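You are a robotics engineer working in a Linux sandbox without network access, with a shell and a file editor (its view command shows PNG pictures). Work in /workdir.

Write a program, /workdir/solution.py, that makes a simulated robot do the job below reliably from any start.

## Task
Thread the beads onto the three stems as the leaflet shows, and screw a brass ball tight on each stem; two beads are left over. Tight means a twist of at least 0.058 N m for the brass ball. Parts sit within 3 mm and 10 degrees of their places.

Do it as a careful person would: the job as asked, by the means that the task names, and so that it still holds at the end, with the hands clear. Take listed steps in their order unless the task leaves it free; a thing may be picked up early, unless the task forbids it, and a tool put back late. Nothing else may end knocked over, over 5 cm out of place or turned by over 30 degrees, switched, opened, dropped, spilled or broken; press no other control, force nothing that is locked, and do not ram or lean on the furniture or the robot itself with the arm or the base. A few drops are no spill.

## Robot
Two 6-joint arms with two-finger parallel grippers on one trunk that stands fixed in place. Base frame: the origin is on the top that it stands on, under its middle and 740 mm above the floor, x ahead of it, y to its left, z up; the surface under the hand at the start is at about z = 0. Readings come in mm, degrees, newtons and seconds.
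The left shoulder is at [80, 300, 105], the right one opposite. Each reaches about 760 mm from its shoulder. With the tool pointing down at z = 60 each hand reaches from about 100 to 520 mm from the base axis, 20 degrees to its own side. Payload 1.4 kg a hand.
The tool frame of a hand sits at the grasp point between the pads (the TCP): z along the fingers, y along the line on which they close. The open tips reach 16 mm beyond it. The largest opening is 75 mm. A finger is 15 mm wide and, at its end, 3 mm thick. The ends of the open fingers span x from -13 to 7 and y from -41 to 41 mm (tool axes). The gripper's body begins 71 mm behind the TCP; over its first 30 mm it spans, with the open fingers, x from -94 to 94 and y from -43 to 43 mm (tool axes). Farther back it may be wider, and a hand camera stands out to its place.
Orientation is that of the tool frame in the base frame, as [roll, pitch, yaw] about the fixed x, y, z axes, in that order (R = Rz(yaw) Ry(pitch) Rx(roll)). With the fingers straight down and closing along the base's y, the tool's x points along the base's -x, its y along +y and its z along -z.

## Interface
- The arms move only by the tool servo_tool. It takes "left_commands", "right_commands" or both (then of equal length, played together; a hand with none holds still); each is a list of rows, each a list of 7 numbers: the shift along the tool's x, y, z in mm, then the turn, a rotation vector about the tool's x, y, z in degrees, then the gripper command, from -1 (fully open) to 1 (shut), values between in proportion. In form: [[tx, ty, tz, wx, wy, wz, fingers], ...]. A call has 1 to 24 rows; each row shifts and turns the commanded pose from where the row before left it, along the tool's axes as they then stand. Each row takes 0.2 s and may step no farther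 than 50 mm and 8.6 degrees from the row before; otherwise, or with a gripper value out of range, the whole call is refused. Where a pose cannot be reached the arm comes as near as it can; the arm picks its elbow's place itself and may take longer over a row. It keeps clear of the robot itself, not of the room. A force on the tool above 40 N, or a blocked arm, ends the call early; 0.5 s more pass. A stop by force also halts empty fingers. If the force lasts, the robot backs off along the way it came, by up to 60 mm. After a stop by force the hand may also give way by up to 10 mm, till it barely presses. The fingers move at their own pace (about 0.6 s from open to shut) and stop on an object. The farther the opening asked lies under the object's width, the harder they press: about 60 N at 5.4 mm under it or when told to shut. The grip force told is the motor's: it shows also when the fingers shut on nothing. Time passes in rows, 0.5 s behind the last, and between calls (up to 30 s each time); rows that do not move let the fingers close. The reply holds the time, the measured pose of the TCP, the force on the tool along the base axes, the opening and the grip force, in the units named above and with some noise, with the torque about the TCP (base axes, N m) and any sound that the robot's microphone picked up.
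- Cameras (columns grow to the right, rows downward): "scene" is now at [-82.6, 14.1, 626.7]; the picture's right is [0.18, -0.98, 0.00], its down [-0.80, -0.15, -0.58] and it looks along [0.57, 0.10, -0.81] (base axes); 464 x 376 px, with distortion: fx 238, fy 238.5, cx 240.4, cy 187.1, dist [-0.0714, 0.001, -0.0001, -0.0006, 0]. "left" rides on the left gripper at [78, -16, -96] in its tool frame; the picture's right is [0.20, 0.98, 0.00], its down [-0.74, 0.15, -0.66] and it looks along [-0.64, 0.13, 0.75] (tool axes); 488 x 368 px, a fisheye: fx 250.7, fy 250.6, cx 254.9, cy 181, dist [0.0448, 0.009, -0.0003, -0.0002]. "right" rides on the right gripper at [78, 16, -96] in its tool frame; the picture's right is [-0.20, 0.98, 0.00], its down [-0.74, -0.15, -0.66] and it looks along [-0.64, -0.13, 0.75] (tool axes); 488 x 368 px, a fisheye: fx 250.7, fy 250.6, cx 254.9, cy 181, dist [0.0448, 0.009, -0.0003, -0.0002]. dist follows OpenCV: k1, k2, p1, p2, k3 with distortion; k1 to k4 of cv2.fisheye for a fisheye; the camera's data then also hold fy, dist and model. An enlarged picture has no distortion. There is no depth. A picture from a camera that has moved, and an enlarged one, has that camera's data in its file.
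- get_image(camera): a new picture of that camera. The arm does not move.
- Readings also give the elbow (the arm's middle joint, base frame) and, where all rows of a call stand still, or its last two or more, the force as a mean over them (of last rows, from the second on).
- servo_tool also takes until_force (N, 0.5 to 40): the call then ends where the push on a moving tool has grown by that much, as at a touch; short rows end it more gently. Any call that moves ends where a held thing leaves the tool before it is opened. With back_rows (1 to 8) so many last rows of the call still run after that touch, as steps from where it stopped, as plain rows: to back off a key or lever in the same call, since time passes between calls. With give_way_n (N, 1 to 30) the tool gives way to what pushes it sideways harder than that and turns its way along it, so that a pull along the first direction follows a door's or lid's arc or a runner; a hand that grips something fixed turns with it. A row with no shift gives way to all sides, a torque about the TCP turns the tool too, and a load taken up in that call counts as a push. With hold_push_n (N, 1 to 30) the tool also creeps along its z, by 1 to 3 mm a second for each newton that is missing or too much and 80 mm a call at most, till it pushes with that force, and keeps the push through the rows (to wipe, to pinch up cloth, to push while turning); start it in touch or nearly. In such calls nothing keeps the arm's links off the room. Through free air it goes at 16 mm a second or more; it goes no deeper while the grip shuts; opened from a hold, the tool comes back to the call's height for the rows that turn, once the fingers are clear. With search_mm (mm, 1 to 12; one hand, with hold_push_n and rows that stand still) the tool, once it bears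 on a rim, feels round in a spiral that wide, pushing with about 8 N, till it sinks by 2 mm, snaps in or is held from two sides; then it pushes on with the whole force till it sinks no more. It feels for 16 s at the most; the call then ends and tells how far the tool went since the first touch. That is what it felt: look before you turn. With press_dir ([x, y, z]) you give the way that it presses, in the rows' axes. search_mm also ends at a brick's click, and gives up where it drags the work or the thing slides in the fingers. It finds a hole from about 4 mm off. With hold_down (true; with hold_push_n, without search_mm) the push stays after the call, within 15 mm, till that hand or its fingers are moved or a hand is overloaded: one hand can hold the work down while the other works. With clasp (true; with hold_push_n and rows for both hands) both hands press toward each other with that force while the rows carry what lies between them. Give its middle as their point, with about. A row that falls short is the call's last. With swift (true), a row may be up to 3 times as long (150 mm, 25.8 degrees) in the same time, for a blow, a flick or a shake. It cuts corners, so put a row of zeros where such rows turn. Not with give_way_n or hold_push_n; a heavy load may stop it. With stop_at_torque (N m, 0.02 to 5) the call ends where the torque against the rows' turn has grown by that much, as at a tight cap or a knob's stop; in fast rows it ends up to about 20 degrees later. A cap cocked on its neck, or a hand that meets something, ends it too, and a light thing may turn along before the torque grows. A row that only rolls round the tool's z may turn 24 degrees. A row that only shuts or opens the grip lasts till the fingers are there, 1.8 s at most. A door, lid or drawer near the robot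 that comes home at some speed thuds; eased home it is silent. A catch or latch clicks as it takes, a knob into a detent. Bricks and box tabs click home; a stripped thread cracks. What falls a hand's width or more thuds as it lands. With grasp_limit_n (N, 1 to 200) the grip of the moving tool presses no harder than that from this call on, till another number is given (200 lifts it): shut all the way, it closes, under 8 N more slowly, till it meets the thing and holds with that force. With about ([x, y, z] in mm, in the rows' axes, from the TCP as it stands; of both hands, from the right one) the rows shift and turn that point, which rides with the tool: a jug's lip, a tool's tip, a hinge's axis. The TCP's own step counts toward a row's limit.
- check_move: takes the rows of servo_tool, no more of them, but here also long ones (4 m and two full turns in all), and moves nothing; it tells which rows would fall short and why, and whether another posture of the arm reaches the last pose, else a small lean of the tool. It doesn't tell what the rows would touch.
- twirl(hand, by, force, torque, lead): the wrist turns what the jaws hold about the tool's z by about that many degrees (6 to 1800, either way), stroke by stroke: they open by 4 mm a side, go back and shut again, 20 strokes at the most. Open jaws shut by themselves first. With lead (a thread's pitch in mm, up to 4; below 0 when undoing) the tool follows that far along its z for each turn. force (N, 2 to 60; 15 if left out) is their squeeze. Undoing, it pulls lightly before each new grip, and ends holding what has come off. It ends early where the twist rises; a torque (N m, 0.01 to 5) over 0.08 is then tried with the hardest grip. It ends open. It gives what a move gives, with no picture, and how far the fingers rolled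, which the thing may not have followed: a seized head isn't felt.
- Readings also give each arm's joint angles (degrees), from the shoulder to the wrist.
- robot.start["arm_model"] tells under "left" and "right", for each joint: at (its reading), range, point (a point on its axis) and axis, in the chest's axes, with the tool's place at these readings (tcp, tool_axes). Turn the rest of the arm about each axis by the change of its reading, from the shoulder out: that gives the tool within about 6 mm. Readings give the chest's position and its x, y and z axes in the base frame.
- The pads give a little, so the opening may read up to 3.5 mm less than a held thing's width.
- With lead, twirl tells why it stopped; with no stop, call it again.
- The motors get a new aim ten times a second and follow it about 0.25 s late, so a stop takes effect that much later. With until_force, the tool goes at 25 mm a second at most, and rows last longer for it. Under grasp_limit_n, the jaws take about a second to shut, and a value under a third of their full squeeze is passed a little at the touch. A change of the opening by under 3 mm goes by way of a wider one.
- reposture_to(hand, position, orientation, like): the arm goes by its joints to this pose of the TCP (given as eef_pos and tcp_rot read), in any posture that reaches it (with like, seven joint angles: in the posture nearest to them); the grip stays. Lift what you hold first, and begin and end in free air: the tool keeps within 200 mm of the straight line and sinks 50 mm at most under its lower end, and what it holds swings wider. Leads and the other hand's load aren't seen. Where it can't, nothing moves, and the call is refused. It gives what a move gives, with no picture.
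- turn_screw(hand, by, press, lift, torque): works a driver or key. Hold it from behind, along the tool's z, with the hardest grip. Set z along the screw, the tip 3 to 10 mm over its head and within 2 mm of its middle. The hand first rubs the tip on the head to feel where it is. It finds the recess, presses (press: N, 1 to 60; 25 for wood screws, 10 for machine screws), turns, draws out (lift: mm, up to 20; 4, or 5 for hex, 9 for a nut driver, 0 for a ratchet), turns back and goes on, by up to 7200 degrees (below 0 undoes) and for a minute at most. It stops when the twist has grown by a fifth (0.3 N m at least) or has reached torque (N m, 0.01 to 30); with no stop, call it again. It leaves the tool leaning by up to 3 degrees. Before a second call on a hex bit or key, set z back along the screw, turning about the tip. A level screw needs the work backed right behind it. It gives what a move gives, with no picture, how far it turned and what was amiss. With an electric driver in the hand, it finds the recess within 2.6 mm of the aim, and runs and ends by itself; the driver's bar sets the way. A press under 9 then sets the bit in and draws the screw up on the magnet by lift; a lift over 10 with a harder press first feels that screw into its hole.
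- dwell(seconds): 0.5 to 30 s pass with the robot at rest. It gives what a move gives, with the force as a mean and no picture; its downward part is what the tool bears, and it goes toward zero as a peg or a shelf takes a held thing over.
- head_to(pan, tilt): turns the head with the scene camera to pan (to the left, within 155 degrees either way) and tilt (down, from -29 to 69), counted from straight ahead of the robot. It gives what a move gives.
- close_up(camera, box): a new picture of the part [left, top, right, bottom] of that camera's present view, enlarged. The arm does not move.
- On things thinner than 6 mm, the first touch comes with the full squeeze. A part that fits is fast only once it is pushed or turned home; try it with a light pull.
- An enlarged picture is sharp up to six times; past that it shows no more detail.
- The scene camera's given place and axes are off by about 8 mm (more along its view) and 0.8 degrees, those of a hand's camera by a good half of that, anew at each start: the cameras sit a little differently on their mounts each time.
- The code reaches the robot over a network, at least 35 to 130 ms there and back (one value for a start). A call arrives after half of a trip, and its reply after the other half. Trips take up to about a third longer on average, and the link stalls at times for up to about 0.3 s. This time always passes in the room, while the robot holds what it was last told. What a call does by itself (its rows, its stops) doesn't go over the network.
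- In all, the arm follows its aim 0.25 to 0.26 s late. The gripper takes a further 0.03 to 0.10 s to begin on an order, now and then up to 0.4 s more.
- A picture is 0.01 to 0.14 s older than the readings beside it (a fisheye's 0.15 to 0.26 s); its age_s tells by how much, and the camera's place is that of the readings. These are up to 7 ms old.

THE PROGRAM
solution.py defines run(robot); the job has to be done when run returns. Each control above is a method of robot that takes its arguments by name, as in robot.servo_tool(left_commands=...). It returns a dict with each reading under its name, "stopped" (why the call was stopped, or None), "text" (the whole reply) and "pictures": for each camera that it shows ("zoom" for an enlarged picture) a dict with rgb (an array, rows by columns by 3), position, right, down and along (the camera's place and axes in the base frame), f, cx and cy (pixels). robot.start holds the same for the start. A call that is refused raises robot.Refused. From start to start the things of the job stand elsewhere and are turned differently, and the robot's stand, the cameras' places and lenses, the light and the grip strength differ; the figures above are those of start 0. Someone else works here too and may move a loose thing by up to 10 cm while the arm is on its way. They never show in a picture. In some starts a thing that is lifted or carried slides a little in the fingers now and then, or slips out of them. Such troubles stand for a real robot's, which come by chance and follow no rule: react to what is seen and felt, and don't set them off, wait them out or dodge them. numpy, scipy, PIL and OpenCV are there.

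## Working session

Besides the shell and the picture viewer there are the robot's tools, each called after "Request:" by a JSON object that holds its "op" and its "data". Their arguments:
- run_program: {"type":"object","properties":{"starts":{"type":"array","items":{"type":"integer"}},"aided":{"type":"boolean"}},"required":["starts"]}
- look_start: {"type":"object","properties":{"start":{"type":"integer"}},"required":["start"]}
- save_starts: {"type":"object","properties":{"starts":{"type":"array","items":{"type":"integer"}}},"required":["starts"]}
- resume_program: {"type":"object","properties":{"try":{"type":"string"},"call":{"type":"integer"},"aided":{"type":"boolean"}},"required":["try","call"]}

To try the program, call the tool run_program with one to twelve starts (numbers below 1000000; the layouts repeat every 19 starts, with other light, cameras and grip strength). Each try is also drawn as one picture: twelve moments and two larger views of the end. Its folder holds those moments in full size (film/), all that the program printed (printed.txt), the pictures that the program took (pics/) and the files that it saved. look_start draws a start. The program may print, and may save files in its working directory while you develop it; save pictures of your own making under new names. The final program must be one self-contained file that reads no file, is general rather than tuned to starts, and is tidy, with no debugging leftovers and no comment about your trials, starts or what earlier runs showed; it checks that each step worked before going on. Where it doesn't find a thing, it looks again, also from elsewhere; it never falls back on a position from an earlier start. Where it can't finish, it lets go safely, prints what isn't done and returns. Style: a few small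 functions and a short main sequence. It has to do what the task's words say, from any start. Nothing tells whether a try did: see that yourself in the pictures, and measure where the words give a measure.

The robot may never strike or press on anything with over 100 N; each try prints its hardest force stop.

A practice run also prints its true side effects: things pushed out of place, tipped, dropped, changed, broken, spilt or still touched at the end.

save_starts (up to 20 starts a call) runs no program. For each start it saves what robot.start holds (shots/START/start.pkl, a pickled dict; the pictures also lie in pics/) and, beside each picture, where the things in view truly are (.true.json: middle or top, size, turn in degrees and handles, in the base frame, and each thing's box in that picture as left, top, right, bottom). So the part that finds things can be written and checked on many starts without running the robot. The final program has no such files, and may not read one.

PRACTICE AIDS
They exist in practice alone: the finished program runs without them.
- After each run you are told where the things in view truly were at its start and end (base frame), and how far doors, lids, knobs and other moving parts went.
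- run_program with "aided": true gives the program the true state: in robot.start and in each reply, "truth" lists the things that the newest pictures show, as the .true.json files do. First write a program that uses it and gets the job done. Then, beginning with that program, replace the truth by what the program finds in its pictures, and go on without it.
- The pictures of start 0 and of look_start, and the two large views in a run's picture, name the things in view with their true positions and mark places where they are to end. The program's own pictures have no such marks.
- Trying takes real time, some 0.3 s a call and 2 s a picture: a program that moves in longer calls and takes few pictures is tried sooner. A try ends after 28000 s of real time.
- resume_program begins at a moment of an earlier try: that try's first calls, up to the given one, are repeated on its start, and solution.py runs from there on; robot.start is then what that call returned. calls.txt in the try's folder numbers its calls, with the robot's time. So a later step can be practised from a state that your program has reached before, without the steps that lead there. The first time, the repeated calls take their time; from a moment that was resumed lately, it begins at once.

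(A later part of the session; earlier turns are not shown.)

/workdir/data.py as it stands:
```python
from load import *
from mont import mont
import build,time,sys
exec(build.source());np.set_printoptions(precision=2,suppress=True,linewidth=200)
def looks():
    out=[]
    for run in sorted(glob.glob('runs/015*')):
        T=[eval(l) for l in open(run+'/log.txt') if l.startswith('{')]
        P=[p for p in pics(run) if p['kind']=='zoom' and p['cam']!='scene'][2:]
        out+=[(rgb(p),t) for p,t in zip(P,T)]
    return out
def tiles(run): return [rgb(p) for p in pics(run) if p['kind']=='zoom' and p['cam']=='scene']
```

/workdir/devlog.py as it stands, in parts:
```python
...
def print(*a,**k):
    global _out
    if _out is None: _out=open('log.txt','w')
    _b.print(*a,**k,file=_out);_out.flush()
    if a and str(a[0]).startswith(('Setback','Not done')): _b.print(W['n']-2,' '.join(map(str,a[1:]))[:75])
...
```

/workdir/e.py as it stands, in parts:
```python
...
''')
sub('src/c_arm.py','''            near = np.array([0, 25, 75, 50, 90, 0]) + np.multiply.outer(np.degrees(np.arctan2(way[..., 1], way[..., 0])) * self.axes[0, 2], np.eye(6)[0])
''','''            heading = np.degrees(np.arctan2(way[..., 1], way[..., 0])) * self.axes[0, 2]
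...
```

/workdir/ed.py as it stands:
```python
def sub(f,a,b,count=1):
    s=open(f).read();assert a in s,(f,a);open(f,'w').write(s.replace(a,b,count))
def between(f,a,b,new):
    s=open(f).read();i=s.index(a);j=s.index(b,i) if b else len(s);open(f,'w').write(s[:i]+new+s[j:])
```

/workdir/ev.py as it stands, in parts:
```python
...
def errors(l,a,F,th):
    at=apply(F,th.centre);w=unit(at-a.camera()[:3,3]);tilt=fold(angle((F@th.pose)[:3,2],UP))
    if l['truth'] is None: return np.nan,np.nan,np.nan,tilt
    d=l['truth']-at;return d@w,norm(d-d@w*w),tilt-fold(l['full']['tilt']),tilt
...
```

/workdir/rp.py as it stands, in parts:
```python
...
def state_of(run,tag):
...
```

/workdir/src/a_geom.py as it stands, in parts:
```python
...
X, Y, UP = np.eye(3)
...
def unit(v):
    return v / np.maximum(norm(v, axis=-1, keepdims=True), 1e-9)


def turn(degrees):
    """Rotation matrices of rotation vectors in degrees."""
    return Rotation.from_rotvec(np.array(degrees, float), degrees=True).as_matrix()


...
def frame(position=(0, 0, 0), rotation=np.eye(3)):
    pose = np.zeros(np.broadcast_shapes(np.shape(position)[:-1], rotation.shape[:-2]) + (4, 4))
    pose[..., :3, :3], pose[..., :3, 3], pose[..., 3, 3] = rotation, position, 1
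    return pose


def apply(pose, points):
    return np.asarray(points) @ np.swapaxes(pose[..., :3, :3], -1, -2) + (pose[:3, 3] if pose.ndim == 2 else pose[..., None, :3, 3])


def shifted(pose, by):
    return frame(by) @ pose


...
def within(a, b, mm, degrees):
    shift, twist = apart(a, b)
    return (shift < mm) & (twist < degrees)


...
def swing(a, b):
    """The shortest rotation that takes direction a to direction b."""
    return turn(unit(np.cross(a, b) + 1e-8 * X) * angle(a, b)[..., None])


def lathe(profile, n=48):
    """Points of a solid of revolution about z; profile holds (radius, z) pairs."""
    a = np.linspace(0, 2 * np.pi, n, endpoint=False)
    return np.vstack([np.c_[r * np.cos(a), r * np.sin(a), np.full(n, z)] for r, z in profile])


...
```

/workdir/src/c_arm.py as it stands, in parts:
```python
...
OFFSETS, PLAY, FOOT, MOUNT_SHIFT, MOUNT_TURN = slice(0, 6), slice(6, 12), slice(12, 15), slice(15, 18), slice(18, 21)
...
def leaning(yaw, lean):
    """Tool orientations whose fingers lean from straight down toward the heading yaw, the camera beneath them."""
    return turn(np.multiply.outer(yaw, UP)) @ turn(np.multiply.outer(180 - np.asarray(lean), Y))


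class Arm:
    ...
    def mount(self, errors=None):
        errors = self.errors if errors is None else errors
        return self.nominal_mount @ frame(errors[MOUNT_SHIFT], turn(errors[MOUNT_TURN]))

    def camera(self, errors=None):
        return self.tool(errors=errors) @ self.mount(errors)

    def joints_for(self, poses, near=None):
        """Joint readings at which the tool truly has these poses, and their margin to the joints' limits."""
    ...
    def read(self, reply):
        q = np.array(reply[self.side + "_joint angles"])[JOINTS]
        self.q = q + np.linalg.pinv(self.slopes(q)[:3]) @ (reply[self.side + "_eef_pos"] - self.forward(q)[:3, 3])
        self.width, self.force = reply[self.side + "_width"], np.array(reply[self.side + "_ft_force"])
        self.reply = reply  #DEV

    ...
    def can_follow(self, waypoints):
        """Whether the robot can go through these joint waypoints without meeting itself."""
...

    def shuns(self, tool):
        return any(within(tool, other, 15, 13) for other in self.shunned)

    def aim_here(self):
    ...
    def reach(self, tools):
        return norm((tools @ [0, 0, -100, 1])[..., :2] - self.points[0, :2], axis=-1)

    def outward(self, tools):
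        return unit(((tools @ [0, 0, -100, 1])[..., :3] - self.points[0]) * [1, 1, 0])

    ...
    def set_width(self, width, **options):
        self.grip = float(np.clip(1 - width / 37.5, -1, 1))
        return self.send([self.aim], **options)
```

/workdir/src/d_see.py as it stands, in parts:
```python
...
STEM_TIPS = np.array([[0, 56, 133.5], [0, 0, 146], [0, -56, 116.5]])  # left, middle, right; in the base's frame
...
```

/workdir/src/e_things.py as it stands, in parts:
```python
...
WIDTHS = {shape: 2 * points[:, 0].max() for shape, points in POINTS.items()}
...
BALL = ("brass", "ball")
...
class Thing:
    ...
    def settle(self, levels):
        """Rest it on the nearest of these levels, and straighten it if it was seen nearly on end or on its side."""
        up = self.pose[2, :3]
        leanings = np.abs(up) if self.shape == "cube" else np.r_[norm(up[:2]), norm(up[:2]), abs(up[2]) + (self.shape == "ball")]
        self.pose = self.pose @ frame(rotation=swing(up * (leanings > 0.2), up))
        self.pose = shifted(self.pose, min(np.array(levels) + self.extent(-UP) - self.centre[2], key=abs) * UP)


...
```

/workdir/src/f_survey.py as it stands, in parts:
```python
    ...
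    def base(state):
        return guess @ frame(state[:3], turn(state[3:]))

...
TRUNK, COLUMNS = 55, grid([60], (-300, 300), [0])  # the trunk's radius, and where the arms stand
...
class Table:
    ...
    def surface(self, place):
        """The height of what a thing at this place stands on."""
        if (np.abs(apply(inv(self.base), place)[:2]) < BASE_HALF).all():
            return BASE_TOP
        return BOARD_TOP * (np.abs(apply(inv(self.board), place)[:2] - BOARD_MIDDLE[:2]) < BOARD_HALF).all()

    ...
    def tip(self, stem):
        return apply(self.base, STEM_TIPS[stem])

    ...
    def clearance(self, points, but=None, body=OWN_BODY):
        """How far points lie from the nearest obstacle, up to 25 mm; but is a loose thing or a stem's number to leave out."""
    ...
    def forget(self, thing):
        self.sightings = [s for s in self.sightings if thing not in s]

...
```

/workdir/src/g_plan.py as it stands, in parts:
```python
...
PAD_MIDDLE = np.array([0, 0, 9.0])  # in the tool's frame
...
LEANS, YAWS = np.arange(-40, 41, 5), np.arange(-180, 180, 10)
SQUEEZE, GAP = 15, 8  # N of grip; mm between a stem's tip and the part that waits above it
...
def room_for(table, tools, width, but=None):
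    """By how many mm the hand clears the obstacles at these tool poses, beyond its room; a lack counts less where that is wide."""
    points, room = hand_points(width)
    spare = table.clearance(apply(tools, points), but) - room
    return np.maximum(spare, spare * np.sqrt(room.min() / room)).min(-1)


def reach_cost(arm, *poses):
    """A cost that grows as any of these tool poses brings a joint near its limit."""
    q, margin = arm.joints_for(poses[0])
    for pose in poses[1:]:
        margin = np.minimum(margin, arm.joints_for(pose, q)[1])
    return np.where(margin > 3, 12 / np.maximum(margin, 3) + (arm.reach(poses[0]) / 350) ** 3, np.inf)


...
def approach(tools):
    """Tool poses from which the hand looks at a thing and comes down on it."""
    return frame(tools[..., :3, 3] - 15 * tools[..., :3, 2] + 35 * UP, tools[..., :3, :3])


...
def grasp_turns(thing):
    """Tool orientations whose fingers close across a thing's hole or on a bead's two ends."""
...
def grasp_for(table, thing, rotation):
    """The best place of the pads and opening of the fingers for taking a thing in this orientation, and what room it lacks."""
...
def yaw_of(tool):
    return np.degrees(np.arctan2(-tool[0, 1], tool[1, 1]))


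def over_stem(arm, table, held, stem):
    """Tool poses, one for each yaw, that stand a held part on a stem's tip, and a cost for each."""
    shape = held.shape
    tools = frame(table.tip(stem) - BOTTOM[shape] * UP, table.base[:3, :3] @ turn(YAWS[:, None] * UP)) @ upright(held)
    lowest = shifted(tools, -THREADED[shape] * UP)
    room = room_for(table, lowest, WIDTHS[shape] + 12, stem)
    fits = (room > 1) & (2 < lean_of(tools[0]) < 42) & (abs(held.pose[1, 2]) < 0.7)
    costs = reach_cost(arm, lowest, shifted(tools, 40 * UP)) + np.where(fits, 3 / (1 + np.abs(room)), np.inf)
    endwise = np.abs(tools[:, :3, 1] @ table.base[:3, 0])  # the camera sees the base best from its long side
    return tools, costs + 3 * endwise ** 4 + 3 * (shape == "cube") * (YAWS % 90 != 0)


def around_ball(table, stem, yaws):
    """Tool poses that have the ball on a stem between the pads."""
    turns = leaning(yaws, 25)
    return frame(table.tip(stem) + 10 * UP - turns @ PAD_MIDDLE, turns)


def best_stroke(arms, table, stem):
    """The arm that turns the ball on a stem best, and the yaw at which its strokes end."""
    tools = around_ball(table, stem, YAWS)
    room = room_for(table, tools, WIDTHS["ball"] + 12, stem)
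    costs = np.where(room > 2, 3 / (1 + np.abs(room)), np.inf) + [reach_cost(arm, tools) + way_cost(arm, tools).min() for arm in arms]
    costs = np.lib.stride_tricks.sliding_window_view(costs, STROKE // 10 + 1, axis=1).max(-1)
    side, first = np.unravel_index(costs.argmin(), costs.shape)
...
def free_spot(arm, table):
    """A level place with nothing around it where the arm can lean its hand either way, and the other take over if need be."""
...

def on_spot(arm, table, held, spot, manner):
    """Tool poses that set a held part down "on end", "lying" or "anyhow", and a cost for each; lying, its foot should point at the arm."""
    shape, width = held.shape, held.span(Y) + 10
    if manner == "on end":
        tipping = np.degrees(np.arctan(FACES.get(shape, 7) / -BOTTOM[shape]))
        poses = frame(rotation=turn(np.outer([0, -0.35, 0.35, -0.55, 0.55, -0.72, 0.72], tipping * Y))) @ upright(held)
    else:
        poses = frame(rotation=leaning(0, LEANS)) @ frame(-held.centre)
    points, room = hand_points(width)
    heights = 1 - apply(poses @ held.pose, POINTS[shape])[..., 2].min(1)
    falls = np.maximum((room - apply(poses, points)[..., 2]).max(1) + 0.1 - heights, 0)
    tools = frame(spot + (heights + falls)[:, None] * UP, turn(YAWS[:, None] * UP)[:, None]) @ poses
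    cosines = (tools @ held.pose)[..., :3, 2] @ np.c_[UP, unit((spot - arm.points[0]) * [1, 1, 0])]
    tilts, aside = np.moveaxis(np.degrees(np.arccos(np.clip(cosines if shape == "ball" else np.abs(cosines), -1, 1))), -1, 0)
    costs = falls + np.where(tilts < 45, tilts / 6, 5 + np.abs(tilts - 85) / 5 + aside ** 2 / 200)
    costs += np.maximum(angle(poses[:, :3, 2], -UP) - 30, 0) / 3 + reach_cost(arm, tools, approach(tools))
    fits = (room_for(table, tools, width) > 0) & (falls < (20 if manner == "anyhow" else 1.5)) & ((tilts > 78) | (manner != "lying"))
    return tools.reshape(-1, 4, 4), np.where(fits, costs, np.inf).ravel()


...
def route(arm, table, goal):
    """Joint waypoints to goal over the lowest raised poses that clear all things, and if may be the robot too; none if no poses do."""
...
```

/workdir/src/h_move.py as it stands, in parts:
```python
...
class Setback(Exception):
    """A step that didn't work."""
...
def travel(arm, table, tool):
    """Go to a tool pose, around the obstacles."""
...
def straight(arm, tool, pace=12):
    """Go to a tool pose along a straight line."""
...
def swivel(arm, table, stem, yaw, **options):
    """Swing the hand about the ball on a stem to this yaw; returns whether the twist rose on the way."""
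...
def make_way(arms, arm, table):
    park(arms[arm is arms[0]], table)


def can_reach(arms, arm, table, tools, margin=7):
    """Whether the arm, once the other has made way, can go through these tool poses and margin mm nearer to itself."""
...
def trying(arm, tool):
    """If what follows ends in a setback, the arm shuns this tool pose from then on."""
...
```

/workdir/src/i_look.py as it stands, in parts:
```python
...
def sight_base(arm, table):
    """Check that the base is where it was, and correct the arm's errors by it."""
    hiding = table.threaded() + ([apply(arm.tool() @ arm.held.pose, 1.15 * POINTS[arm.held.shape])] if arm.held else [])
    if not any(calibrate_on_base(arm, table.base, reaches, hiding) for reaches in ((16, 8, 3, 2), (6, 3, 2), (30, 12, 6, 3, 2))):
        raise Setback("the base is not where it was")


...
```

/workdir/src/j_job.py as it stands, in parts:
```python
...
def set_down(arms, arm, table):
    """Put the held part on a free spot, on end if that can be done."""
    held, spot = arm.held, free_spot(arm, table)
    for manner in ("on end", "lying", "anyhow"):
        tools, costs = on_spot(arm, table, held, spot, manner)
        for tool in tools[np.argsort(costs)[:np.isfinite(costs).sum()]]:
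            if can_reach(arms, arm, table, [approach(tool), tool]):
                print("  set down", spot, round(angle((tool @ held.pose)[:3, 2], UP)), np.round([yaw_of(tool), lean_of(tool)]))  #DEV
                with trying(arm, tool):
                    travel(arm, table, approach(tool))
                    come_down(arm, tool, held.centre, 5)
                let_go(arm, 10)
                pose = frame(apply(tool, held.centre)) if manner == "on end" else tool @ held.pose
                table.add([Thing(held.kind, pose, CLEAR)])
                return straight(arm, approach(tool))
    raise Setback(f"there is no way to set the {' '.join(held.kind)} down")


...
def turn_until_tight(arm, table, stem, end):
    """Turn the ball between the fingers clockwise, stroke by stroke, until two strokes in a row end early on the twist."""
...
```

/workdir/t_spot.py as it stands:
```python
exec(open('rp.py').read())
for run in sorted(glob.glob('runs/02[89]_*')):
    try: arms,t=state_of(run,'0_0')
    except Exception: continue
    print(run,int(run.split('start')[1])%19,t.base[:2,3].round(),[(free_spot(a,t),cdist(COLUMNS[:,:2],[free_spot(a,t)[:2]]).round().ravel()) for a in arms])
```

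View /workdir/v/a.png

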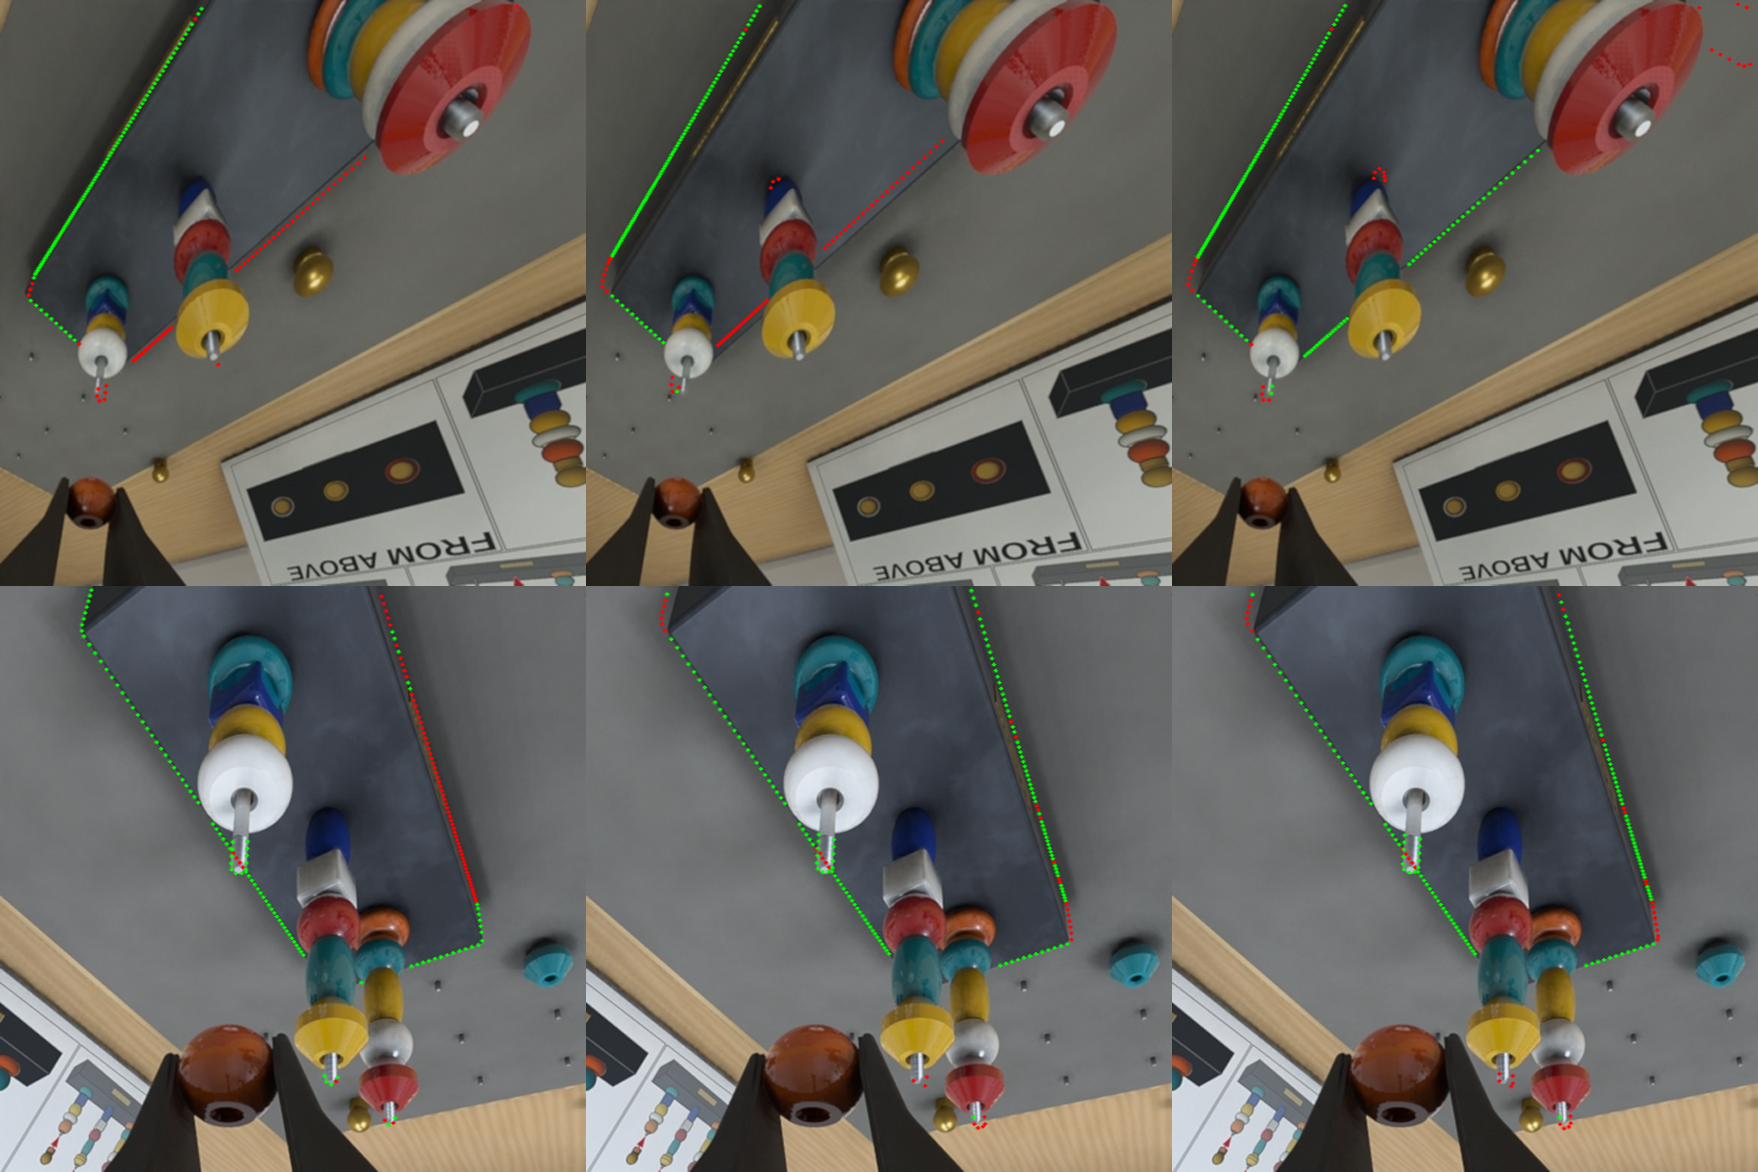

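```bash
cd /workdir && export OMP_NUM_THREADS=1 OPENBLAS_NUM_THREADS=1 && cat > t_dist.py <<'E'
exec(open('rp.py').read())
arms,t=state_of('runs/031_start204','8_0')
t.sightings=[];t.base=t.board=frame([900,0,0]);t.leaflet=frame([1500,0,0])
arm=arms[1];arm.errors=arm.errors*0
for kind in (('teal','barrel'),BALL):
 for d in range(240,440,20):
  for head in (0,70):
    way=turn(head*UP)@X;at=arm.points[0]*[1,1,0]+d*way
    th=Thing(kind,frame(at+8.9*UP,swing(UP,way)),50);th.settle([0]);t.sightings=[[th]];turns=grasp_turns(th);res=[]
    for L in (40,35,30,20):
        k=np.argmin(norm(turns-leaning(head,L),axis=(1,2)));w=grasp_for(t,th,turns[k]);t.sightings=[]
        res.append((L,round(w.lack,1),round(float(reach_cost(arm,w.tool,approach(w.tool))),1),on_spot(arm,t,w.held,at,'on end')[1].min().round(1)));t.sightings=[[th]]
    print(kind[1],d,head,*[' '.join(map(str,r))+' |' for r in res])
E
python3 t_dist.py; python3 t_spot.py
```

```text
barrel 240 0 40 0 0.8 4.1 | 35 0 0.7 5.8 | 30 0 0.6 7.4 | 20 0 0.5 inf |
barrel 240 70 40 1.2 0.8 4.1 | 35 0 0.7 5.8 | 30 0 0.6 7.4 | 20 0 0.5 inf |
barrel 260 0 40 0 0.8 4.2 | 35 0 0.7 5.8 | 30 0 0.6 7.5 | 20 0 0.6 inf |
barrel 260 70 40 0 0.8 4.2 | 35 0 0.7 5.8 | 30 0 0.6 7.5 | 20 0 0.6 inf |
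barrel 280 0 40 0 0.7 4.3 | 35 0 0.7 6.0 | 30 0 0.6 7.6 | 20 0 0.6 inf |
barrel 280 70 40 0 0.7 4.3 | 35 0 0.7 6.0 | 30 0 0.6 7.6 | 20 0 0.6 inf |
barrel 300 0 40 0 0.7 4.4 | 35 0 0.7 6.1 | 30 0 0.7 7.7 | 20 0 0.7 inf |
barrel 300 70 40 0 0.7 4.4 | 35 0 0.7 6.1 | 30 0 0.7 7.7 | 20 0 0.7 inf |
barrel 320 0 40 0 0.8 4.5 | 35 0 0.7 6.2 | 30 0 0.7 7.8 | 20 0 0.8 inf |
barrel 320 70 40 0 0.8 4.5 | 35 0 0.7 6.2 | 30 0 0.7 7.8 | 20 0 0.8 inf |
barrel 340 0 40 0 0.8 4.7 | 35 0 0.8 6.3 | 30 0 0.8 8.0 | 20 0 0.9 inf |
barrel 340 70 40 0 0.8 4.7 | 35 0 0.8 6.3 | 30 0 0.8 8.0 | 20 0 0.9 inf |
barrel 360 0 40 0 0.9 4.8 | 35 0 0.9 6.5 | 30 0 0.9 8.1 | 20 0 1.0 inf |
barrel 360 70 40 0 0.9 4.8 | 35 0 0.9 6.5 | 30 0 0.9 8.1 | 20 0 1.0 inf |
barrel 380 0 40 0 1.0 5.0 | 35 0 1.0 6.7 | 30 0 1.0 8.3 | 20 0 1.2 inf |
barrel 380 70 40 0 1.0 5.0 | 35 0 1.0 6.7 | 30 0 1.0 8.3 | 20 0 1.2 inf |
barrel 400 0 40 0 1.1 5.2 | 35 0 1.1 6.9 | 30 0 1.2 8.5 | 20 0 1.4 inf |
barrel 400 70 40 0 1.1 5.2 | 35 0 1.1 6.9 | 30 0 1.2 8.5 | 20 0 1.4 inf |
barrel 420 0 40 0 1.2 5.5 | 35 0 1.3 7.1 | 30 0 1.4 8.7 | 20 0 1.6 inf |
barrel 420 70 40 0 1.2 5.5 | 35 0 1.3 7.1 | 30 0 1.4 8.7 | 20 0 1.6 inf |
ball 240 0 40 0 0.8 inf | 35 0 0.7 inf | 30 0 0.6 inf | 20 0 0.5 inf |
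ball 240 70 40 0.4 0.8 inf | 35 0 0.7 inf | 30 0 0.6 inf | 20 0 0.5 inf |
ball 260 0 40 0 0.8 inf | 35 0 0.7 inf | 30 0 0.6 inf | 20 0 0.6 inf |
ball 260 70 40 0 0.8 inf | 35 0 0.7 inf | 30 0 0.6 inf | 20 0 0.6 inf |
ball 280 0 40 0 0.7 inf | 35 0 0.7 inf | 30 0 0.6 inf | 20 0 0.6 inf |
ball 280 70 40 0 0.7 inf | 35 0 0.7 inf | 30 0 0.6 inf | 20 0 0.6 inf |
ball 300 0 40 0 0.7 inf | 35 0 0.7 inf | 30 0 0.7 inf | 20 0 0.7 inf |
ball 300 70 40 0 0.7 inf | 35 0 0.7 inf | 30 0 0.7 inf | 20 0 0.7 inf |
ball 320 0 40 0 0.8 inf | 35 0 0.7 inf | 30 0 0.7 inf | 20 0 0.8 inf |
ball 320 70 40 0 0.8 inf | 35 0 0.7 inf | 30 0 0.7 inf | 20 0 0.8 inf |
ball 340 0 40 0 0.8 inf | 35 0 0.8 inf | 30 0 0.8 inf | 20 0 0.9 inf |
ball 340 70 40 0 0.8 inf | 35 0 0.8 inf | 30 0 0.8 inf | 20 0 0.9 inf |
ball 360 0 40 0 0.9 inf | 35 0 0.9 inf | 30 0 0.9 inf | 20 0 1.1 inf |
ball 360 70 40 0 0.9 inf | 35 0 0.9 inf | 30 0 0.9 inf | 20 0 1.1 inf |
ball 380 0 40 0 1.0 inf | 35 0 1.0 inf | 30 0 1.0 inf | 20 0 1.2 inf |
ball 380 70 40 0 1.0 inf | 35 0 1.0 inf | 30 0 1.0 inf | 20 0 1.2 inf |
ball 400 0 40 0 1.1 inf | 35 0 1.1 inf | 30 0 1.2 inf | 20 0 1.4 inf |
ball 400 70 40 0 1.1 inf | 35 0 1.1 inf | 30 0 1.2 inf | 20 0 1.4 inf |
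ball 420 0 40 0 1.2 inf | 35 0 1.3 inf | 30 0 1.4 inf | 20 0 1.6 inf |
ball 420 70 40 0 1.2 inf | 35 0 1.3 inf | 30 0 1.4 inf | 20 0 1.6 inf |
runs/028_start100 5 [259. -57.] [(array([310., 390.,   0.]), array([734., 266.])), (array([ 310., -390.,    0.]), array([266., 734.]))]
runs/028_start101 6 [304.  70.] [(array([160.,  60.,   0.]), array([374., 260.])), (array([160., -60.,   0.]), array([260., 374.]))]
runs/028_start103 8 [319. -50.] [(array([145., 105.,   0.]), array([414., 213.])), (array([160., -60.,   0.]), array([260., 374.]))]
runs/028_start105 10 [254. -45.] [(array([310., 390.,   0.]), array([734., 266.])), (array([ 310., -390.,    0.]), array([266., 734.]))]
runs/028_start106 11 [327. -98.] [(array([175.,  75.,   0.]), array([392., 253.])), (array([145., -45.,   0.]), array([269., 355.]))]
runs/028_start109 14 [ 324. -155.] [(array([145.,  60.,   0.]), array([370., 255.])), (array([145., -75.,   0.]), array([241., 385.]))]
runs/028_start111 16 [263. -35.] [(array([310., 390.,   0.]), array([734., 266.])), (array([ 310., -390.,    0.]), array([266., 734.]))]
runs/028_start112 17 [276. -40.] [(array([310., 390.,   0.]), array([734., 266.])), (array([ 310., -390.,    0.]), array([266., 734.]))]
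runs/028_start95 0 [313. -43.] [(array([310., 390.,   0.]), array([734., 266.])), (array([ 310., -390.,    0.]), array([266., 734.]))]
runs/028_start96 1 [308.  55.] [(array([130.,  90.,   0.]), array([396., 221.])), (array([160., -60.,   0.]), array([260., 374.]))]
runs/028_start97 2 [320.  -4.] [(array([310., 390.,   0.]), array([734., 266.])), (array([ 310., -390.,    0.]), array([266., 734.]))]
runs/028_start98 3 [316.  53.] [(array([145.,  45.,   0.]), array([355., 269.])), (array([145., -60.,   0.]), array([255., 370.]))]
runs/029_start115 1 [317.  63.] [(array([130., 105.,   0.]), array([411., 207.])), (array([145., -60.,   0.]), array([255., 370.]))]
runs/029_start117 3 [304.  57.] [(array([310., 390.,   0.]), array([734., 266.])), (array([160., -60.,   0.]), array([260., 374.]))]
runs/029_start119 5 [272. -40.] [(array([310., 390.,   0.]), array([734., 266.])), (array([ 310., -390.,    0.]), array([266., 734.]))]
runs/029_start120 6 [316.  57.] [(array([160.,  60.,   0.]), array([374., 260.])), (array([145., -60.,   0.]), array([255., 370.]))]
runs/029_start124 10 [276. -27.] [(array([310., 390.,   0.]), array([734., 266.])), (array([ 310., -390.,    0.]), array([266., 734.]))]
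runs/029_start125 11 [321. -90.] [(array([175.,  60.,   0.]), array([378., 266.])), (array([145., -60.,   0.]), array([255., 370.]))]
runs/029_start127 13 [312.  51.] [(array([145.,  60.,   0.]), array([370., 255.])), (array([160., -60.,   0.]), array([260., 374.]))]
runs/029_start128 14 [ 310. -150.] [(array([160.,  60.,   0.]), array([374., 260.])), (array([ 130., -105.,    0.]), array([207., 411.]))]
runs/029_start129 15 [264.  -2.] [(array([310., 390.,   0.]), array([734., 266.])), (array([ 310., -390.,    0.]), array([266., 734.]))]
runs/029_start130 16 [267. -56.] [(array([310., 390.,   0.]), array([734., 266.])), (array([ 310., -390.,    0.]), array([266., 734.]))]
runs/029_start131 17 [273. -51.] [(array([310., 390.,   0.]), array([734., 266.])), (array([ 310., -390.,    0.]), array([266., 734.]))]
runs/029_start132 18 [265.  11.] [(array([310., 390.,   0.]), array([734., 266.])), (array([ 310., -390.,    0.]), array([266., 734.]))]
```

```bash
cd /workdir && cat ed.py && grep -n "def free_spot" -A 12 src/g_plan.py && grep -n "def line_up" -A 18 src/j_job.py && grep -n "def tighten" -A 22 src/j_job.py && grep -n "def fetch" -A 14 src/j_job.py && grep -n "def can_reach" -A 12 src/h_move.py
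```

```text
def sub(f,a,b,count=1):
    s=open(f).read();assert a in s,(f,a);open(f,'w').write(s.replace(a,b,count))
def between(f,a,b,new):
    s=open(f).read();i=s.index(a);j=s.index(b,i) if b else len(s);open(f,'w').write(s[:i]+new+s[j:])
143:def free_spot(arm, table):
144-    """A level place with nothing around it where the arm can lean its hand either way, and the other take over if need be."""
145-    spots = np.array([(x, y, table.surface([x, y, 0])) for x in range(130, 440, 15) for y in range(-390, 391, 15)], float)
146-    rings = spots[:, None] + lathe([(radius, 3) for radius in (0, 8, 16, 24, 32)], 16)
147-    free = (table.clearance(rings) > 2.4).all(1) & (table.clearance(rings - 6 * UP) < 0).all(1)
148-    crowding = -table.clearance(spots[:, None] + lathe([(60, 25), (90, 40), (120, 40)], 16)).mean(1)
149-    shoulders = arm.points[0, :2] * [[1, 1], [1, -1]]
150-    own, other = cdist(shoulders, spots[:, :2])
151-    stems_far = cdist(shoulders[:1], apply(table.base, STEM_TIPS)[:, :2]).max() > 478
152-    costs = np.abs(own - 265) + 3 * stems_far * np.maximum(other - 490, 0) + 0.1 * norm(spots - table.base[:3, 3], axis=1) + 20 * crowding
153-    return spots[np.argmin(costs + 1e4 * ~free)]
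154-
155-
110:def line_up(arm, table, stem, offset):
111-    """Bring the held part's hole just above a stem's tip, so that the shoulder's arc leads onto it; returns whether it did."""
112-    tip = table.tip(stem)
113-    tools, costs = over_stem(arm, table, arm.held, stem)
114-    if costs.min() == np.inf:
115-        raise Setback(f"the {' '.join(arm.held.kind)} lies askew in the fingers")
116-    tool = tools[np.argmin(costs + way_cost(arm, tools) / 2)]
117-    print("  hover", np.round([yaw_of(tool), lean_of(tool)]))  #DEV
118-    travel(arm, table, shifted(tool, (max(STEM_TIPS[:, 2]) + 20 - tip[2]) * UP))
119-    sight_base(arm, table)
120-    straight(arm, shifted(tool, GAP * UP))
121-    sight_base(arm, table)
122-    seen = look_in_hand(arm)
123-    point = mouth(arm) + offset * unit(arm.held.centre - arm.mount()[:3, 3])
124-    at, arc_way = apply(arm.tool(), point), jacobian(lambda q: apply(arm.tool(q), point), arm.q)[:, 1]
125-    goal = tip - 1.5 * UP + arc_way * (at[2] - tip[2] + 1.5) / arc_way[2]
126-    print("   tilt", round(angle((arm.tool() @ arm.held.pose)[:3, 2], UP), 1), "gap", round(at[2] - tip[2], 1))  #DEV
127-    level = abs((arm.tool() @ arm.held.pose)[2, 2]) > 0.995
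128-    return seen and level and at[2] > tip[2] + 2 and norm(goal - at) < 9 and nudge(arm, point, goal, np.array([0.6, 0.6, 20]))
190:def tighten(arms, table, again, kind, stem):
191-    """Screw the ball on a stem tight and see that it bears on the beads."""
192-    arm, end = best_stroke(arms, table, stem)
193-    tools = around_ball(table, stem, end + np.arange(0, STROKE + 1, 10))
194-    tool = tools[np.argmin(5 * np.abs(tools[:, :3, 1] @ table.base[:3, 0]) + reach_cost(arm, shifted(tools, 50 * UP)))]
195-    print("  strokes", arm.side, end, round(yaw_of(tool)))  #DEV
196-    make_way(arms, arm, table)
197-    arm.set_width(WIDTHS["ball"] + 11)
198-    travel(arm, table, shifted(tool, 50 * UP))
199-    sight_base(arm, table)
200-    straight(arm, shifted(tool, 22 * UP))
201-    sight_base(arm, table)
202-    straight(arm, tool)
203-    turn_until_tight(arm, table, stem, end)
204-    swivel(arm, table, stem, yaw_of(tool))
205-    straight(arm, shifted(tool, 30 * UP))
206-    sight_base(arm, table)
207-    place = table.stacks[stem][-1].centre
208-    ball = on_stem(arm, table, kind, place)
209-    if not ball or ball.centre[2] > place[2] + 2.5:
210-        raise Setback("the brass ball doesn't bear on the beads")
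211-
212-
93:def fetch(arms, table, kind, stem):
94-    """Take a part so that it can go onto a stem, by way of the table if it lies badly; returns the arm that holds it."""
95-    for _ in range(4):
96-        thing, way = go_to_part(arms, table, kind, stem)
97-        with trying(way.arm, way.tool):
98-            grasp(table, thing, way)
99-        if look_in_hand(way.arm) and over_stem(way.arm, table, way.arm.held, stem)[1].min() < np.inf:
100-            return way.arm
101-        set_down(arms, way.arm, table)
102-    raise Setback(f"the {' '.join(kind)} won't stand on end")
103-
104-
105-def mouth(arm):
106-    """The lower end of the held part's hole, in the tool's frame."""
107-    return apply(arm.held.pose, BOTTOM[arm.held.shape] * np.sign((arm.tool() @ arm.held.pose)[2, 2]) * UP)
93:def can_reach(arms, arm, table, tools, margin=7):
94-    """Whether the arm, once the other has made way, can go through these tool poses and margin mm nearer to itself."""
95-    if any(arm.shuns(tool) for tool in tools):
96-        return False
97-    make_way(arms, arm, table)
98-    tools = np.array(tools)
99-    first, *others = arm.joints_for(np.vstack([tools, shifted(tools, -margin * (arm.outward(tools) + 0.4 * UP))[::-1]]))[0]
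100-    way = route(arm, table, first)
101-    return bool(way) and arm.can_follow(way + others)
102-
103-
104-@contextlib.contextmanager
105-def trying(arm, tool):
```

```bash
cd /workdir && export OMP_NUM_THREADS=1 OPENBLAS_NUM_THREADS=1 && cat > e4.py <<'E'
from ed import *
between('src/g_plan.py','def free_spot','def on_spot','''def free_spot(arm, table):
    """A level place with nothing around it where the arm can lean its hand either way, and the other take over if need be."""
    spots = np.array([(x, y, table.surface([x, y, 0])) for x in range(130, 440, 15) for y in range(-390, 391, 15)], float)
    rings = spots[:, None] + lathe([(radius, 3) for radius in (0, 8, 16, 24, 32)], 16)
    free = (table.clearance(rings) > 2.4).all(1) & (table.clearance(rings - 6 * UP) < 0).all(1)
    crowding = -table.clearance(spots[:, None] + lathe([(60, 25), (90, 40), (120, 40)], 16)).mean(1)
    shoulders = arm.points[0, :2] * [[1, 1], [1, -1]]
    turns = leaning(np.degrees(np.arctan2(*(spots[:, :2] - shoulders[0]).T[::-1])), max(LEANS))
    lack = -np.minimum(room_for(table, frame(spots + 12 * UP - turns @ PAD_MIDDLE, turns), 30), 0)
    tried = (cdist(spots, np.reshape(arm.shunned, (-1, 4, 4))[:, :3, 3]) < 50).any(1)
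    own, other = cdist(shoulders, spots[:, :2])
    stems_far = cdist(shoulders[:1], apply(table.base, STEM_TIPS)[:, :2]).max() > 460
    costs = np.interp(own, (0, 290, 600), (1200, 0, 200)) + 3 * stems_far * np.maximum(other - 490, 0)
    return spots[np.argmin(costs + 10 * crowding + 15 * lack + 200 * tried + 1e4 * ~free)]


''')
sub('src/c_arm.py','''    def shuns(self, tool):
        return any(within(tool, other, 15, 13) for other in self.shunned)
''','''    def shuns(self, tools):
        return np.any([within(tools, other, 15, 13) for other in self.shunned], axis=0)
''')
between('src/h_move.py','def can_reach','@contextlib.contextmanager','''def can_reach(arms, arm, table, tools, margin=7):
    """Whether the arm, once the other has made way, can go through these tool poses and margin mm nearer to itself.

    The robot keeps clear of itself only by its readings, so the joints' true angles are checked too.
    """
    tools = np.array(tools)
    if arm.shuns(tools).any():
        return False
    make_way(arms, arm, table)
    first, *others = arm.joints_for(tools)[0]
    nearer = arm.joints_for(shifted(tools, -margin * (arm.outward(tools) + 0.4 * UP)))[0]
    truly = np.clip(nearer + arm.errors[OFFSETS], *(arm.limits + [3, -3]).T)
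    way = route(arm, table, first)
    return bool(way) and arm.can_follow([*way, *others, *nearer[::-1], *truly])


''')
sub('src/g_plan.py','''    """A cost that grows as any of these tool poses brings a joint near its limit."""
''','''    """A cost that grows as any of these tool poses brings a joint near its limit, or the first the camera near the arm's foot."""
''')
sub('src/g_plan.py','''    return np.where(margin > 3, 12 / np.maximum(margin, 3) + (arm.reach(poses[0]) / 350) ** 3, np.inf)
''','''    camera = (poses[0] @ arm.mount())[..., :3, 3]
    cramped = np.maximum(np.minimum(160 - norm(camera[..., :2] - arm.points[0, :2], axis=-1), 85 - camera[..., 2]), 0)
    return np.where(margin > 3, 12 / np.maximum(margin, 3) + (arm.reach(poses[0]) / 350) ** 3 + cramped / 4, np.inf)
''')
sub('src/g_plan.py','''    return tools, costs + 3 * endwise ** 4 + 3 * (shape == "cube") * (YAWS % 90 != 0)''',
'''    return tools, costs + 3 * endwise ** 4 + 3 * (shape == "cube") * (YAWS % 90 != 0) + 10 * arm.shuns(tools)''')
sub('src/j_job.py','''    travel(arm, table, shifted(tool, (max(STEM_TIPS[:, 2]) + 20 - tip[2]) * UP))
    sight_base(arm, table)
    straight(arm, shifted(tool, GAP * UP))
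    sight_base(arm, table)
''','''    with trying(arm, tool):
        travel(arm, table, shifted(tool, (max(STEM_TIPS[:, 2]) + 20 - tip[2]) * UP))
        sight_base(arm, table)
        straight(arm, shifted(tool, GAP * UP))
        sight_base(arm, table)
''')
between('src/j_job.py','    tool = tools[np.argmin(5 * np.abs','    place = table.stacks[stem][-1].centre','''    endwise = np.abs(tools[:, :3, 1] @ table.base[:3, 0])
    tool = tools[np.argmin(5 * endwise + reach_cost(arm, shifted(tools, 50 * UP)) + 10 * arm.shuns(tools))]
    print("  strokes", arm.side, end, round(yaw_of(tool)))  #DEV
    make_way(arms, arm, table)
    arm.set_width(WIDTHS["ball"] + 11)
    with trying(arm, tool):
        travel(arm, table, shifted(tool, 50 * UP))
        sight_base(arm, table)
        straight(arm, shifted(tool, 22 * UP))
        sight_base(arm, table)
        straight(arm, tool)
        turn_until_tight(arm, table, stem, end)
        swivel(arm, table, stem, yaw_of(tool))
        straight(arm, shifted(tool, 30 * UP))
        sight_base(arm, table)
''')
sub('src/j_job.py','''        set_down(arms, way.arm, table)
    raise Setback(f"the {' '.join(kind)} won't stand on end")''','''        set_down(arms, way.arm, table)
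    way.arm.shunned.append(way.tool)
    raise Setback(f"the {' '.join(kind)} won't stand on end")''')
E
python3 e4.py && cat > t_spot.py <<'E'
exec(open('rp.py').read())
for run in sorted(glob.glob('runs/02[89]_*')+glob.glob('runs/031_*')):
    try: arms,t=state_of(run,'0_0')
    except Exception: continue
    out=[]
    for a in arms:
        t0=time.time();spot=free_spot(a,t);dt=time.time()-t0
        way=unit((spot-a.points[0])*[1,1,0]);th=Thing(('teal','barrel'),frame(spot+7.95*UP,swing(UP,way)),50);t.sightings.append([th])
        turns=grasp_turns(th);head=np.degrees(np.arctan2(way[1],way[0]));res=[]
        W=[grasp_for(t,th,turns[np.argmin(norm(turns-leaning(head,L),axis=(1,2)))]) for L in (40,35,30)];t.forget(th)
        res=[(round(w.lack),round(float(reach_cost(a,w.tool)),1),float(on_spot(a,t,w.held,spot,'on end')[1].min().round(1))) for w in W]
        out.append(f"{spot} {cdist(COLUMNS[:,:2],[spot[:2]]).round().ravel()} {res}")
    print(run[5:],int(run.split('start')[1])%19,t.base[:2,3].round(),*out,round(dt,2))
E
python3 t_spot.py | sed 's/  */ /g; s/\. / /g; s/\.\]/]/g'
```

```text
028_start100 5 [259 -57] [340 375 0] [731 290] [(0, 0.7, 4.3), (0, 0.7, 6.0), (0, 0.6, 7.6)] [ 355 -240 12] [301 615] [(0, 0.7, 5.1), (0, 0.6, 7.5), (0, 0.6, 10.0)] 0.44
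028_start101 6 [304 70] [160 15 0] [330 302] [(0, 0.7, inf), (0, 0.7, inf), (0, 0.6, inf)] [130 -15 0] [293 323] [(0, 0.8, inf), (0, 0.7, inf), (0, 0.7, inf)] 0.41
028_start103 8 [319 -50] [175 30 0] [349 293] [(0, 0.8, 6.5), (0, 0.7, inf), (0, 0.7, inf)] [175 -30 0] [293 349] [(0, 0.7, 6.4), (0, 0.7, inf), (0, 0.6, inf)] 0.4
028_start105 10 [254 -45] [340 390 0] [745 294] [(0, 0.7, 4.4), (0, 0.7, 6.0), (0, 0.6, 7.7)] [ 340 -390 0] [294 745] [(3, 0.7, 4.4), (2, 0.7, 6.0), (0, 0.6, 7.7)] 0.39
028_start106 11 [327 -98] [145 15 0] [326 297] [(0, 0.8, inf), (0, 0.7, inf), (0, 0.7, inf)] [145 -15 0] [297 326] [(0, 0.7, inf), (0, 0.7, inf), (0, 0.7, inf)] 0.41
028_start109 14 [ 324 -155] [145 15 0] [326 297] [(0, 0.8, inf), (0, 0.7, inf), (0, 0.7, inf)] [160 -30 0] [288 345] [(0, 0.7, 5.5), (0, 0.7, 6.8), (0, 0.6, inf)] 0.43
028_start111 16 [263 -35] [340 390 0] [745 294] [(0, 0.7, 4.4), (0, 0.7, 6.0), (0, 0.6, 7.7)] [ 340 -390 0] [294 745] [(2, 0.7, 4.4), (0, 0.7, 6.0), (0, 0.6, 7.7)] 0.41
028_start112 17 [276 -40] [340 375 0] [731 290] [(0, 0.7, 4.3), (0, 0.7, 6.0), (0, 0.6, 7.6)] [ 385 -270 12] [326 656] [(1, 0.8, 4.7), (0, 0.7, 7.6), (0, 0.7, inf)] 0.41
028_start95 0 [313 -43] [130 15 0] [323 293] [(0, 0.7, inf), (0, 0.7, inf), (0, 0.7, inf)] [145 -15 0] [297 326] [(0, 0.7, inf), (0, 0.7, inf), (0, 0.7, inf)] 0.44
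028_start96 1 [308 55] [145 15 0] [326 297] [(0, 1.2, 6.2), (0, 0.7, 7.2), (0, 0.7, inf)] [145 -15 0] [297 326] [(0, 0.7, inf), (0, 0.7, inf), (0, 0.7, inf)] 0.39
028_start97 2 [320 -4] [385 390 0] [763 337] [(0, 0.8, 4.6), (0, 0.8, 6.2), (0, 0.8, 7.9)] [ 340 -390 0] [294 745] [(0, 0.8, 4.3), (0, 0.7, 6.0), (0, 0.7, 7.6)] 0.42
028_start98 3 [316 53] [145 15 0] [326 297] [(0, 0.8, 4.6), (0, 0.7, 6.2), (0, 0.7, inf)] [145 -15 0] [297 326] [(0, 0.7, inf), (0, 0.7, inf), (0, 0.7, inf)] 0.4
029_start115 1 [317 63] [145 15 0] [326 297] [(0, 0.7, 4.7), (0, 0.7, 6.2), (0, 0.7, inf)] [145 -15 0] [297 326] [(0, 0.8, inf), (0, 0.7, inf), (0, 0.7, inf)] 0.41
029_start117 3 [304 57] [130 15 0] [323 293] [(0, 0.7, 4.7), (0, 0.7, 6.2), (0, 0.6, inf)] [145 -15 0] [297 326] [(0, 0.7, inf), (0, 0.7, inf), (0, 0.7, inf)] 0.43
029_start119 5 [272 -40] [340 390 0] [745 294] [(0, 0.8, 4.3), (0, 0.7, 6.0), (0, 0.7, 7.7)] [ 340 -375 0] [290 731] [(2, 2.7, 4.3), (0, 1.9, 6.0), (0, 1.1, 7.6)] 0.4
029_start120 6 [316 57] [400 285 12] [677 340] [(0, 0.8, 6.9), (0, 0.8, inf), (0, 0.8, inf)] [145 -15 0] [297 326] [(0, 0.7, inf), (0, 0.7, inf), (0, 0.7, inf)] 0.4
029_start124 10 [276 -27] [340 390 0] [745 294] [(0, 0.8, 4.4), (0, 0.7, 6.0), (0, 0.7, 7.7)] [ 355 -390 0] [308 750] [(2, 0.8, 4.5), (0, 0.7, 6.1), (0, 0.7, 7.7)] 0.43
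029_start125 11 [321 -90] [175 30 0] [349 293] [(0, 0.7, 7.7), (0, 0.7, inf), (0, 0.7, inf)] [145 -15 0] [297 326] [(0, 0.8, inf), (0, 0.7, inf), (0, 0.7, inf)] 0.41
029_start127 13 [312 51] [130 15 0] [323 293] [(0, 0.8, inf), (0, 0.7, inf), (0, 0.7, inf)] [130 -15 0] [293 323] [(0, 0.7, 5.3), (0, 0.7, inf), (0, 0.6, inf)] 0.4
029_start128 14 [ 310 -150] [160 15 0] [330 302] [(0, 0.8, inf), (0, 0.7, inf), (0, 0.7, inf)] [160 -30 0] [288 345] [(0, 0.7, inf), (0, 0.7, inf), (0, 0.6, inf)] 0.51
029_start129 15 [264 -2] [340 390 0] [745 294] [(0, 0.7, 4.4), (0, 0.7, 6.0), (0, 0.7, 7.7)] [ 340 -390 0] [294 745] [(0, 0.8, 4.4), (0, 0.7, 6.0), (0, 0.7, 7.6)] 0.4
029_start130 16 [267 -56] [130 15 0] [323 293] [(0, 0.8, inf), (0, 0.7, inf), (0, 0.7, inf)] [ 340 -390 0] [294 745] [(2, 0.7, 4.4), (0, 0.7, 6.0), (0, 0.7, 7.7)] 0.43
029_start131 17 [273 -51] [340 375 0] [731 290] [(0, 0.7, 4.3), (0, 0.7, 6.0), (0, 0.6, 7.6)] [ 370 -225 12] [319 610] [(0, 0.7, 5.5), (0, 0.7, inf), (0, 0.7, inf)] 0.42
029_start132 18 [265 11] [340 390 0] [745 294] [(0, 0.7, 4.4), (0, 0.7, 6.0), (0, 0.7, 7.7)] [ 340 -390 0] [294 745] [(0, 0.7, 4.4), (0, 0.7, 6.0), (0, 0.7, 7.7)] 0.46
031_start191 1 [313 53] [145 15 0] [326 297] [(0, 0.7, 4.6), (0, 0.7, 7.3), (0, 0.7, inf)] [145 -15 0] [297 326] [(0, 0.7, inf), (0, 0.7, inf), (0, 0.7, inf)] 0.44
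031_start193 3 [303 70] [130 15 0] [323 293] [(0, 0.7, 4.7), (0, 0.7, 6.2), (0, 0.6, inf)] [160 -30 0] [288 345] [(0, 0.8, inf), (0, 0.7, inf), (0, 0.7, inf)] 0.48
031_start195 5 [266 -41] [340 375 0] [731 290] [(0, 0.7, 4.3), (0, 0.7, 6.0), (0, 0.7, 7.6)] [ 340 -375 0] [290 731] [(2, 0.7, 4.3), (0, 0.7, 6.0), (0, 0.6, 7.6)] 0.48
031_start196 6 [311 65] [130 15 0] [323 293] [(0, 0.7, inf), (0, 0.7, inf), (0, 0.6, inf)] [130 -15 0] [293 323] [(0, 0.8, 5.1), (0, 0.7, 7.9), (0, 0.7, inf)] 0.46
031_start200 10 [266 -50] [340 390 0] [745 294] [(0, 1.1, 4.4), (0, 0.7, 6.0), (0, 0.7, 7.7)] [ 340 -390 0] [294 745] [(2, 0.7, 4.4), (0, 0.7, 6.0), (0, 0.7, 7.7)] 0.51
031_start201 11 [311 -95] [160 30 0] [345 288] [(0, 1.6, inf), (0, 0.7, inf), (0, 0.6, inf)] [130 -15 0] [293 323] [(0, 0.7, inf), (0, 0.7, inf), (0, 0.7, inf)] 0.46
031_start202 12 [310 -44] [130 15 0] [323 293] [(0, 0.7, inf), (0, 0.7, inf), (0, 0.7, inf)] [130 -15 0] [293 323] [(0, 0.7, 4.4), (0, 0.7, inf), (0, 0.7, inf)] 0.46
031_start203 13 [304 55] [130 15 0] [323 293] [(0, 0.7, inf), (0, 0.7, inf), (0, 0.7, inf)] [130 -15 0] [293 323] [(0, 0.7, 5.1), (0, 0.7, inf), (0, 0.6, inf)] 0.47
031_start204 14 [ 323 -143] [175 30 0] [349 293] [(0, 0.7, 7.9), (0, 0.7, inf), (0, 0.7, inf)] [160 -15 0] [302 330] [(0, 0.7, 5.8), (0, 0.7, 7.0), (0, 0.7, inf)] 0.42
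031_start205 15 [267 16] [340 390 0] [745 294] [(0, 0.8, 4.4), (0, 0.7, 6.0), (0, 0.7, 7.7)] [ 340 -375 0] [290 731] [(0, 0.8, 4.3), (0, 0.7, 6.0), (0, 0.7, 7.6)] 0.43
031_start207 17 [275 -49] [340 375 0] [731 290] [(0, 1.4, 4.3), (0, 0.7, 6.0), (0, 0.6, 7.6)] [ 370 -225 12] [319 610] [(0, 0.7, 5.4), (0, 0.7, inf), (0, 0.7, inf)] 0.44
031_start208 18 [262 16] [340 390 0] [745 294] [(0, 0.7, 4.4), (0, 0.7, 6.0), (0, 0.6, 7.7)] [ 340 -375 0] [290 731] [(0, 2.5, 4.3), (0, 1.6, 5.9), (0, 0.9, 7.6)] 0.49
```

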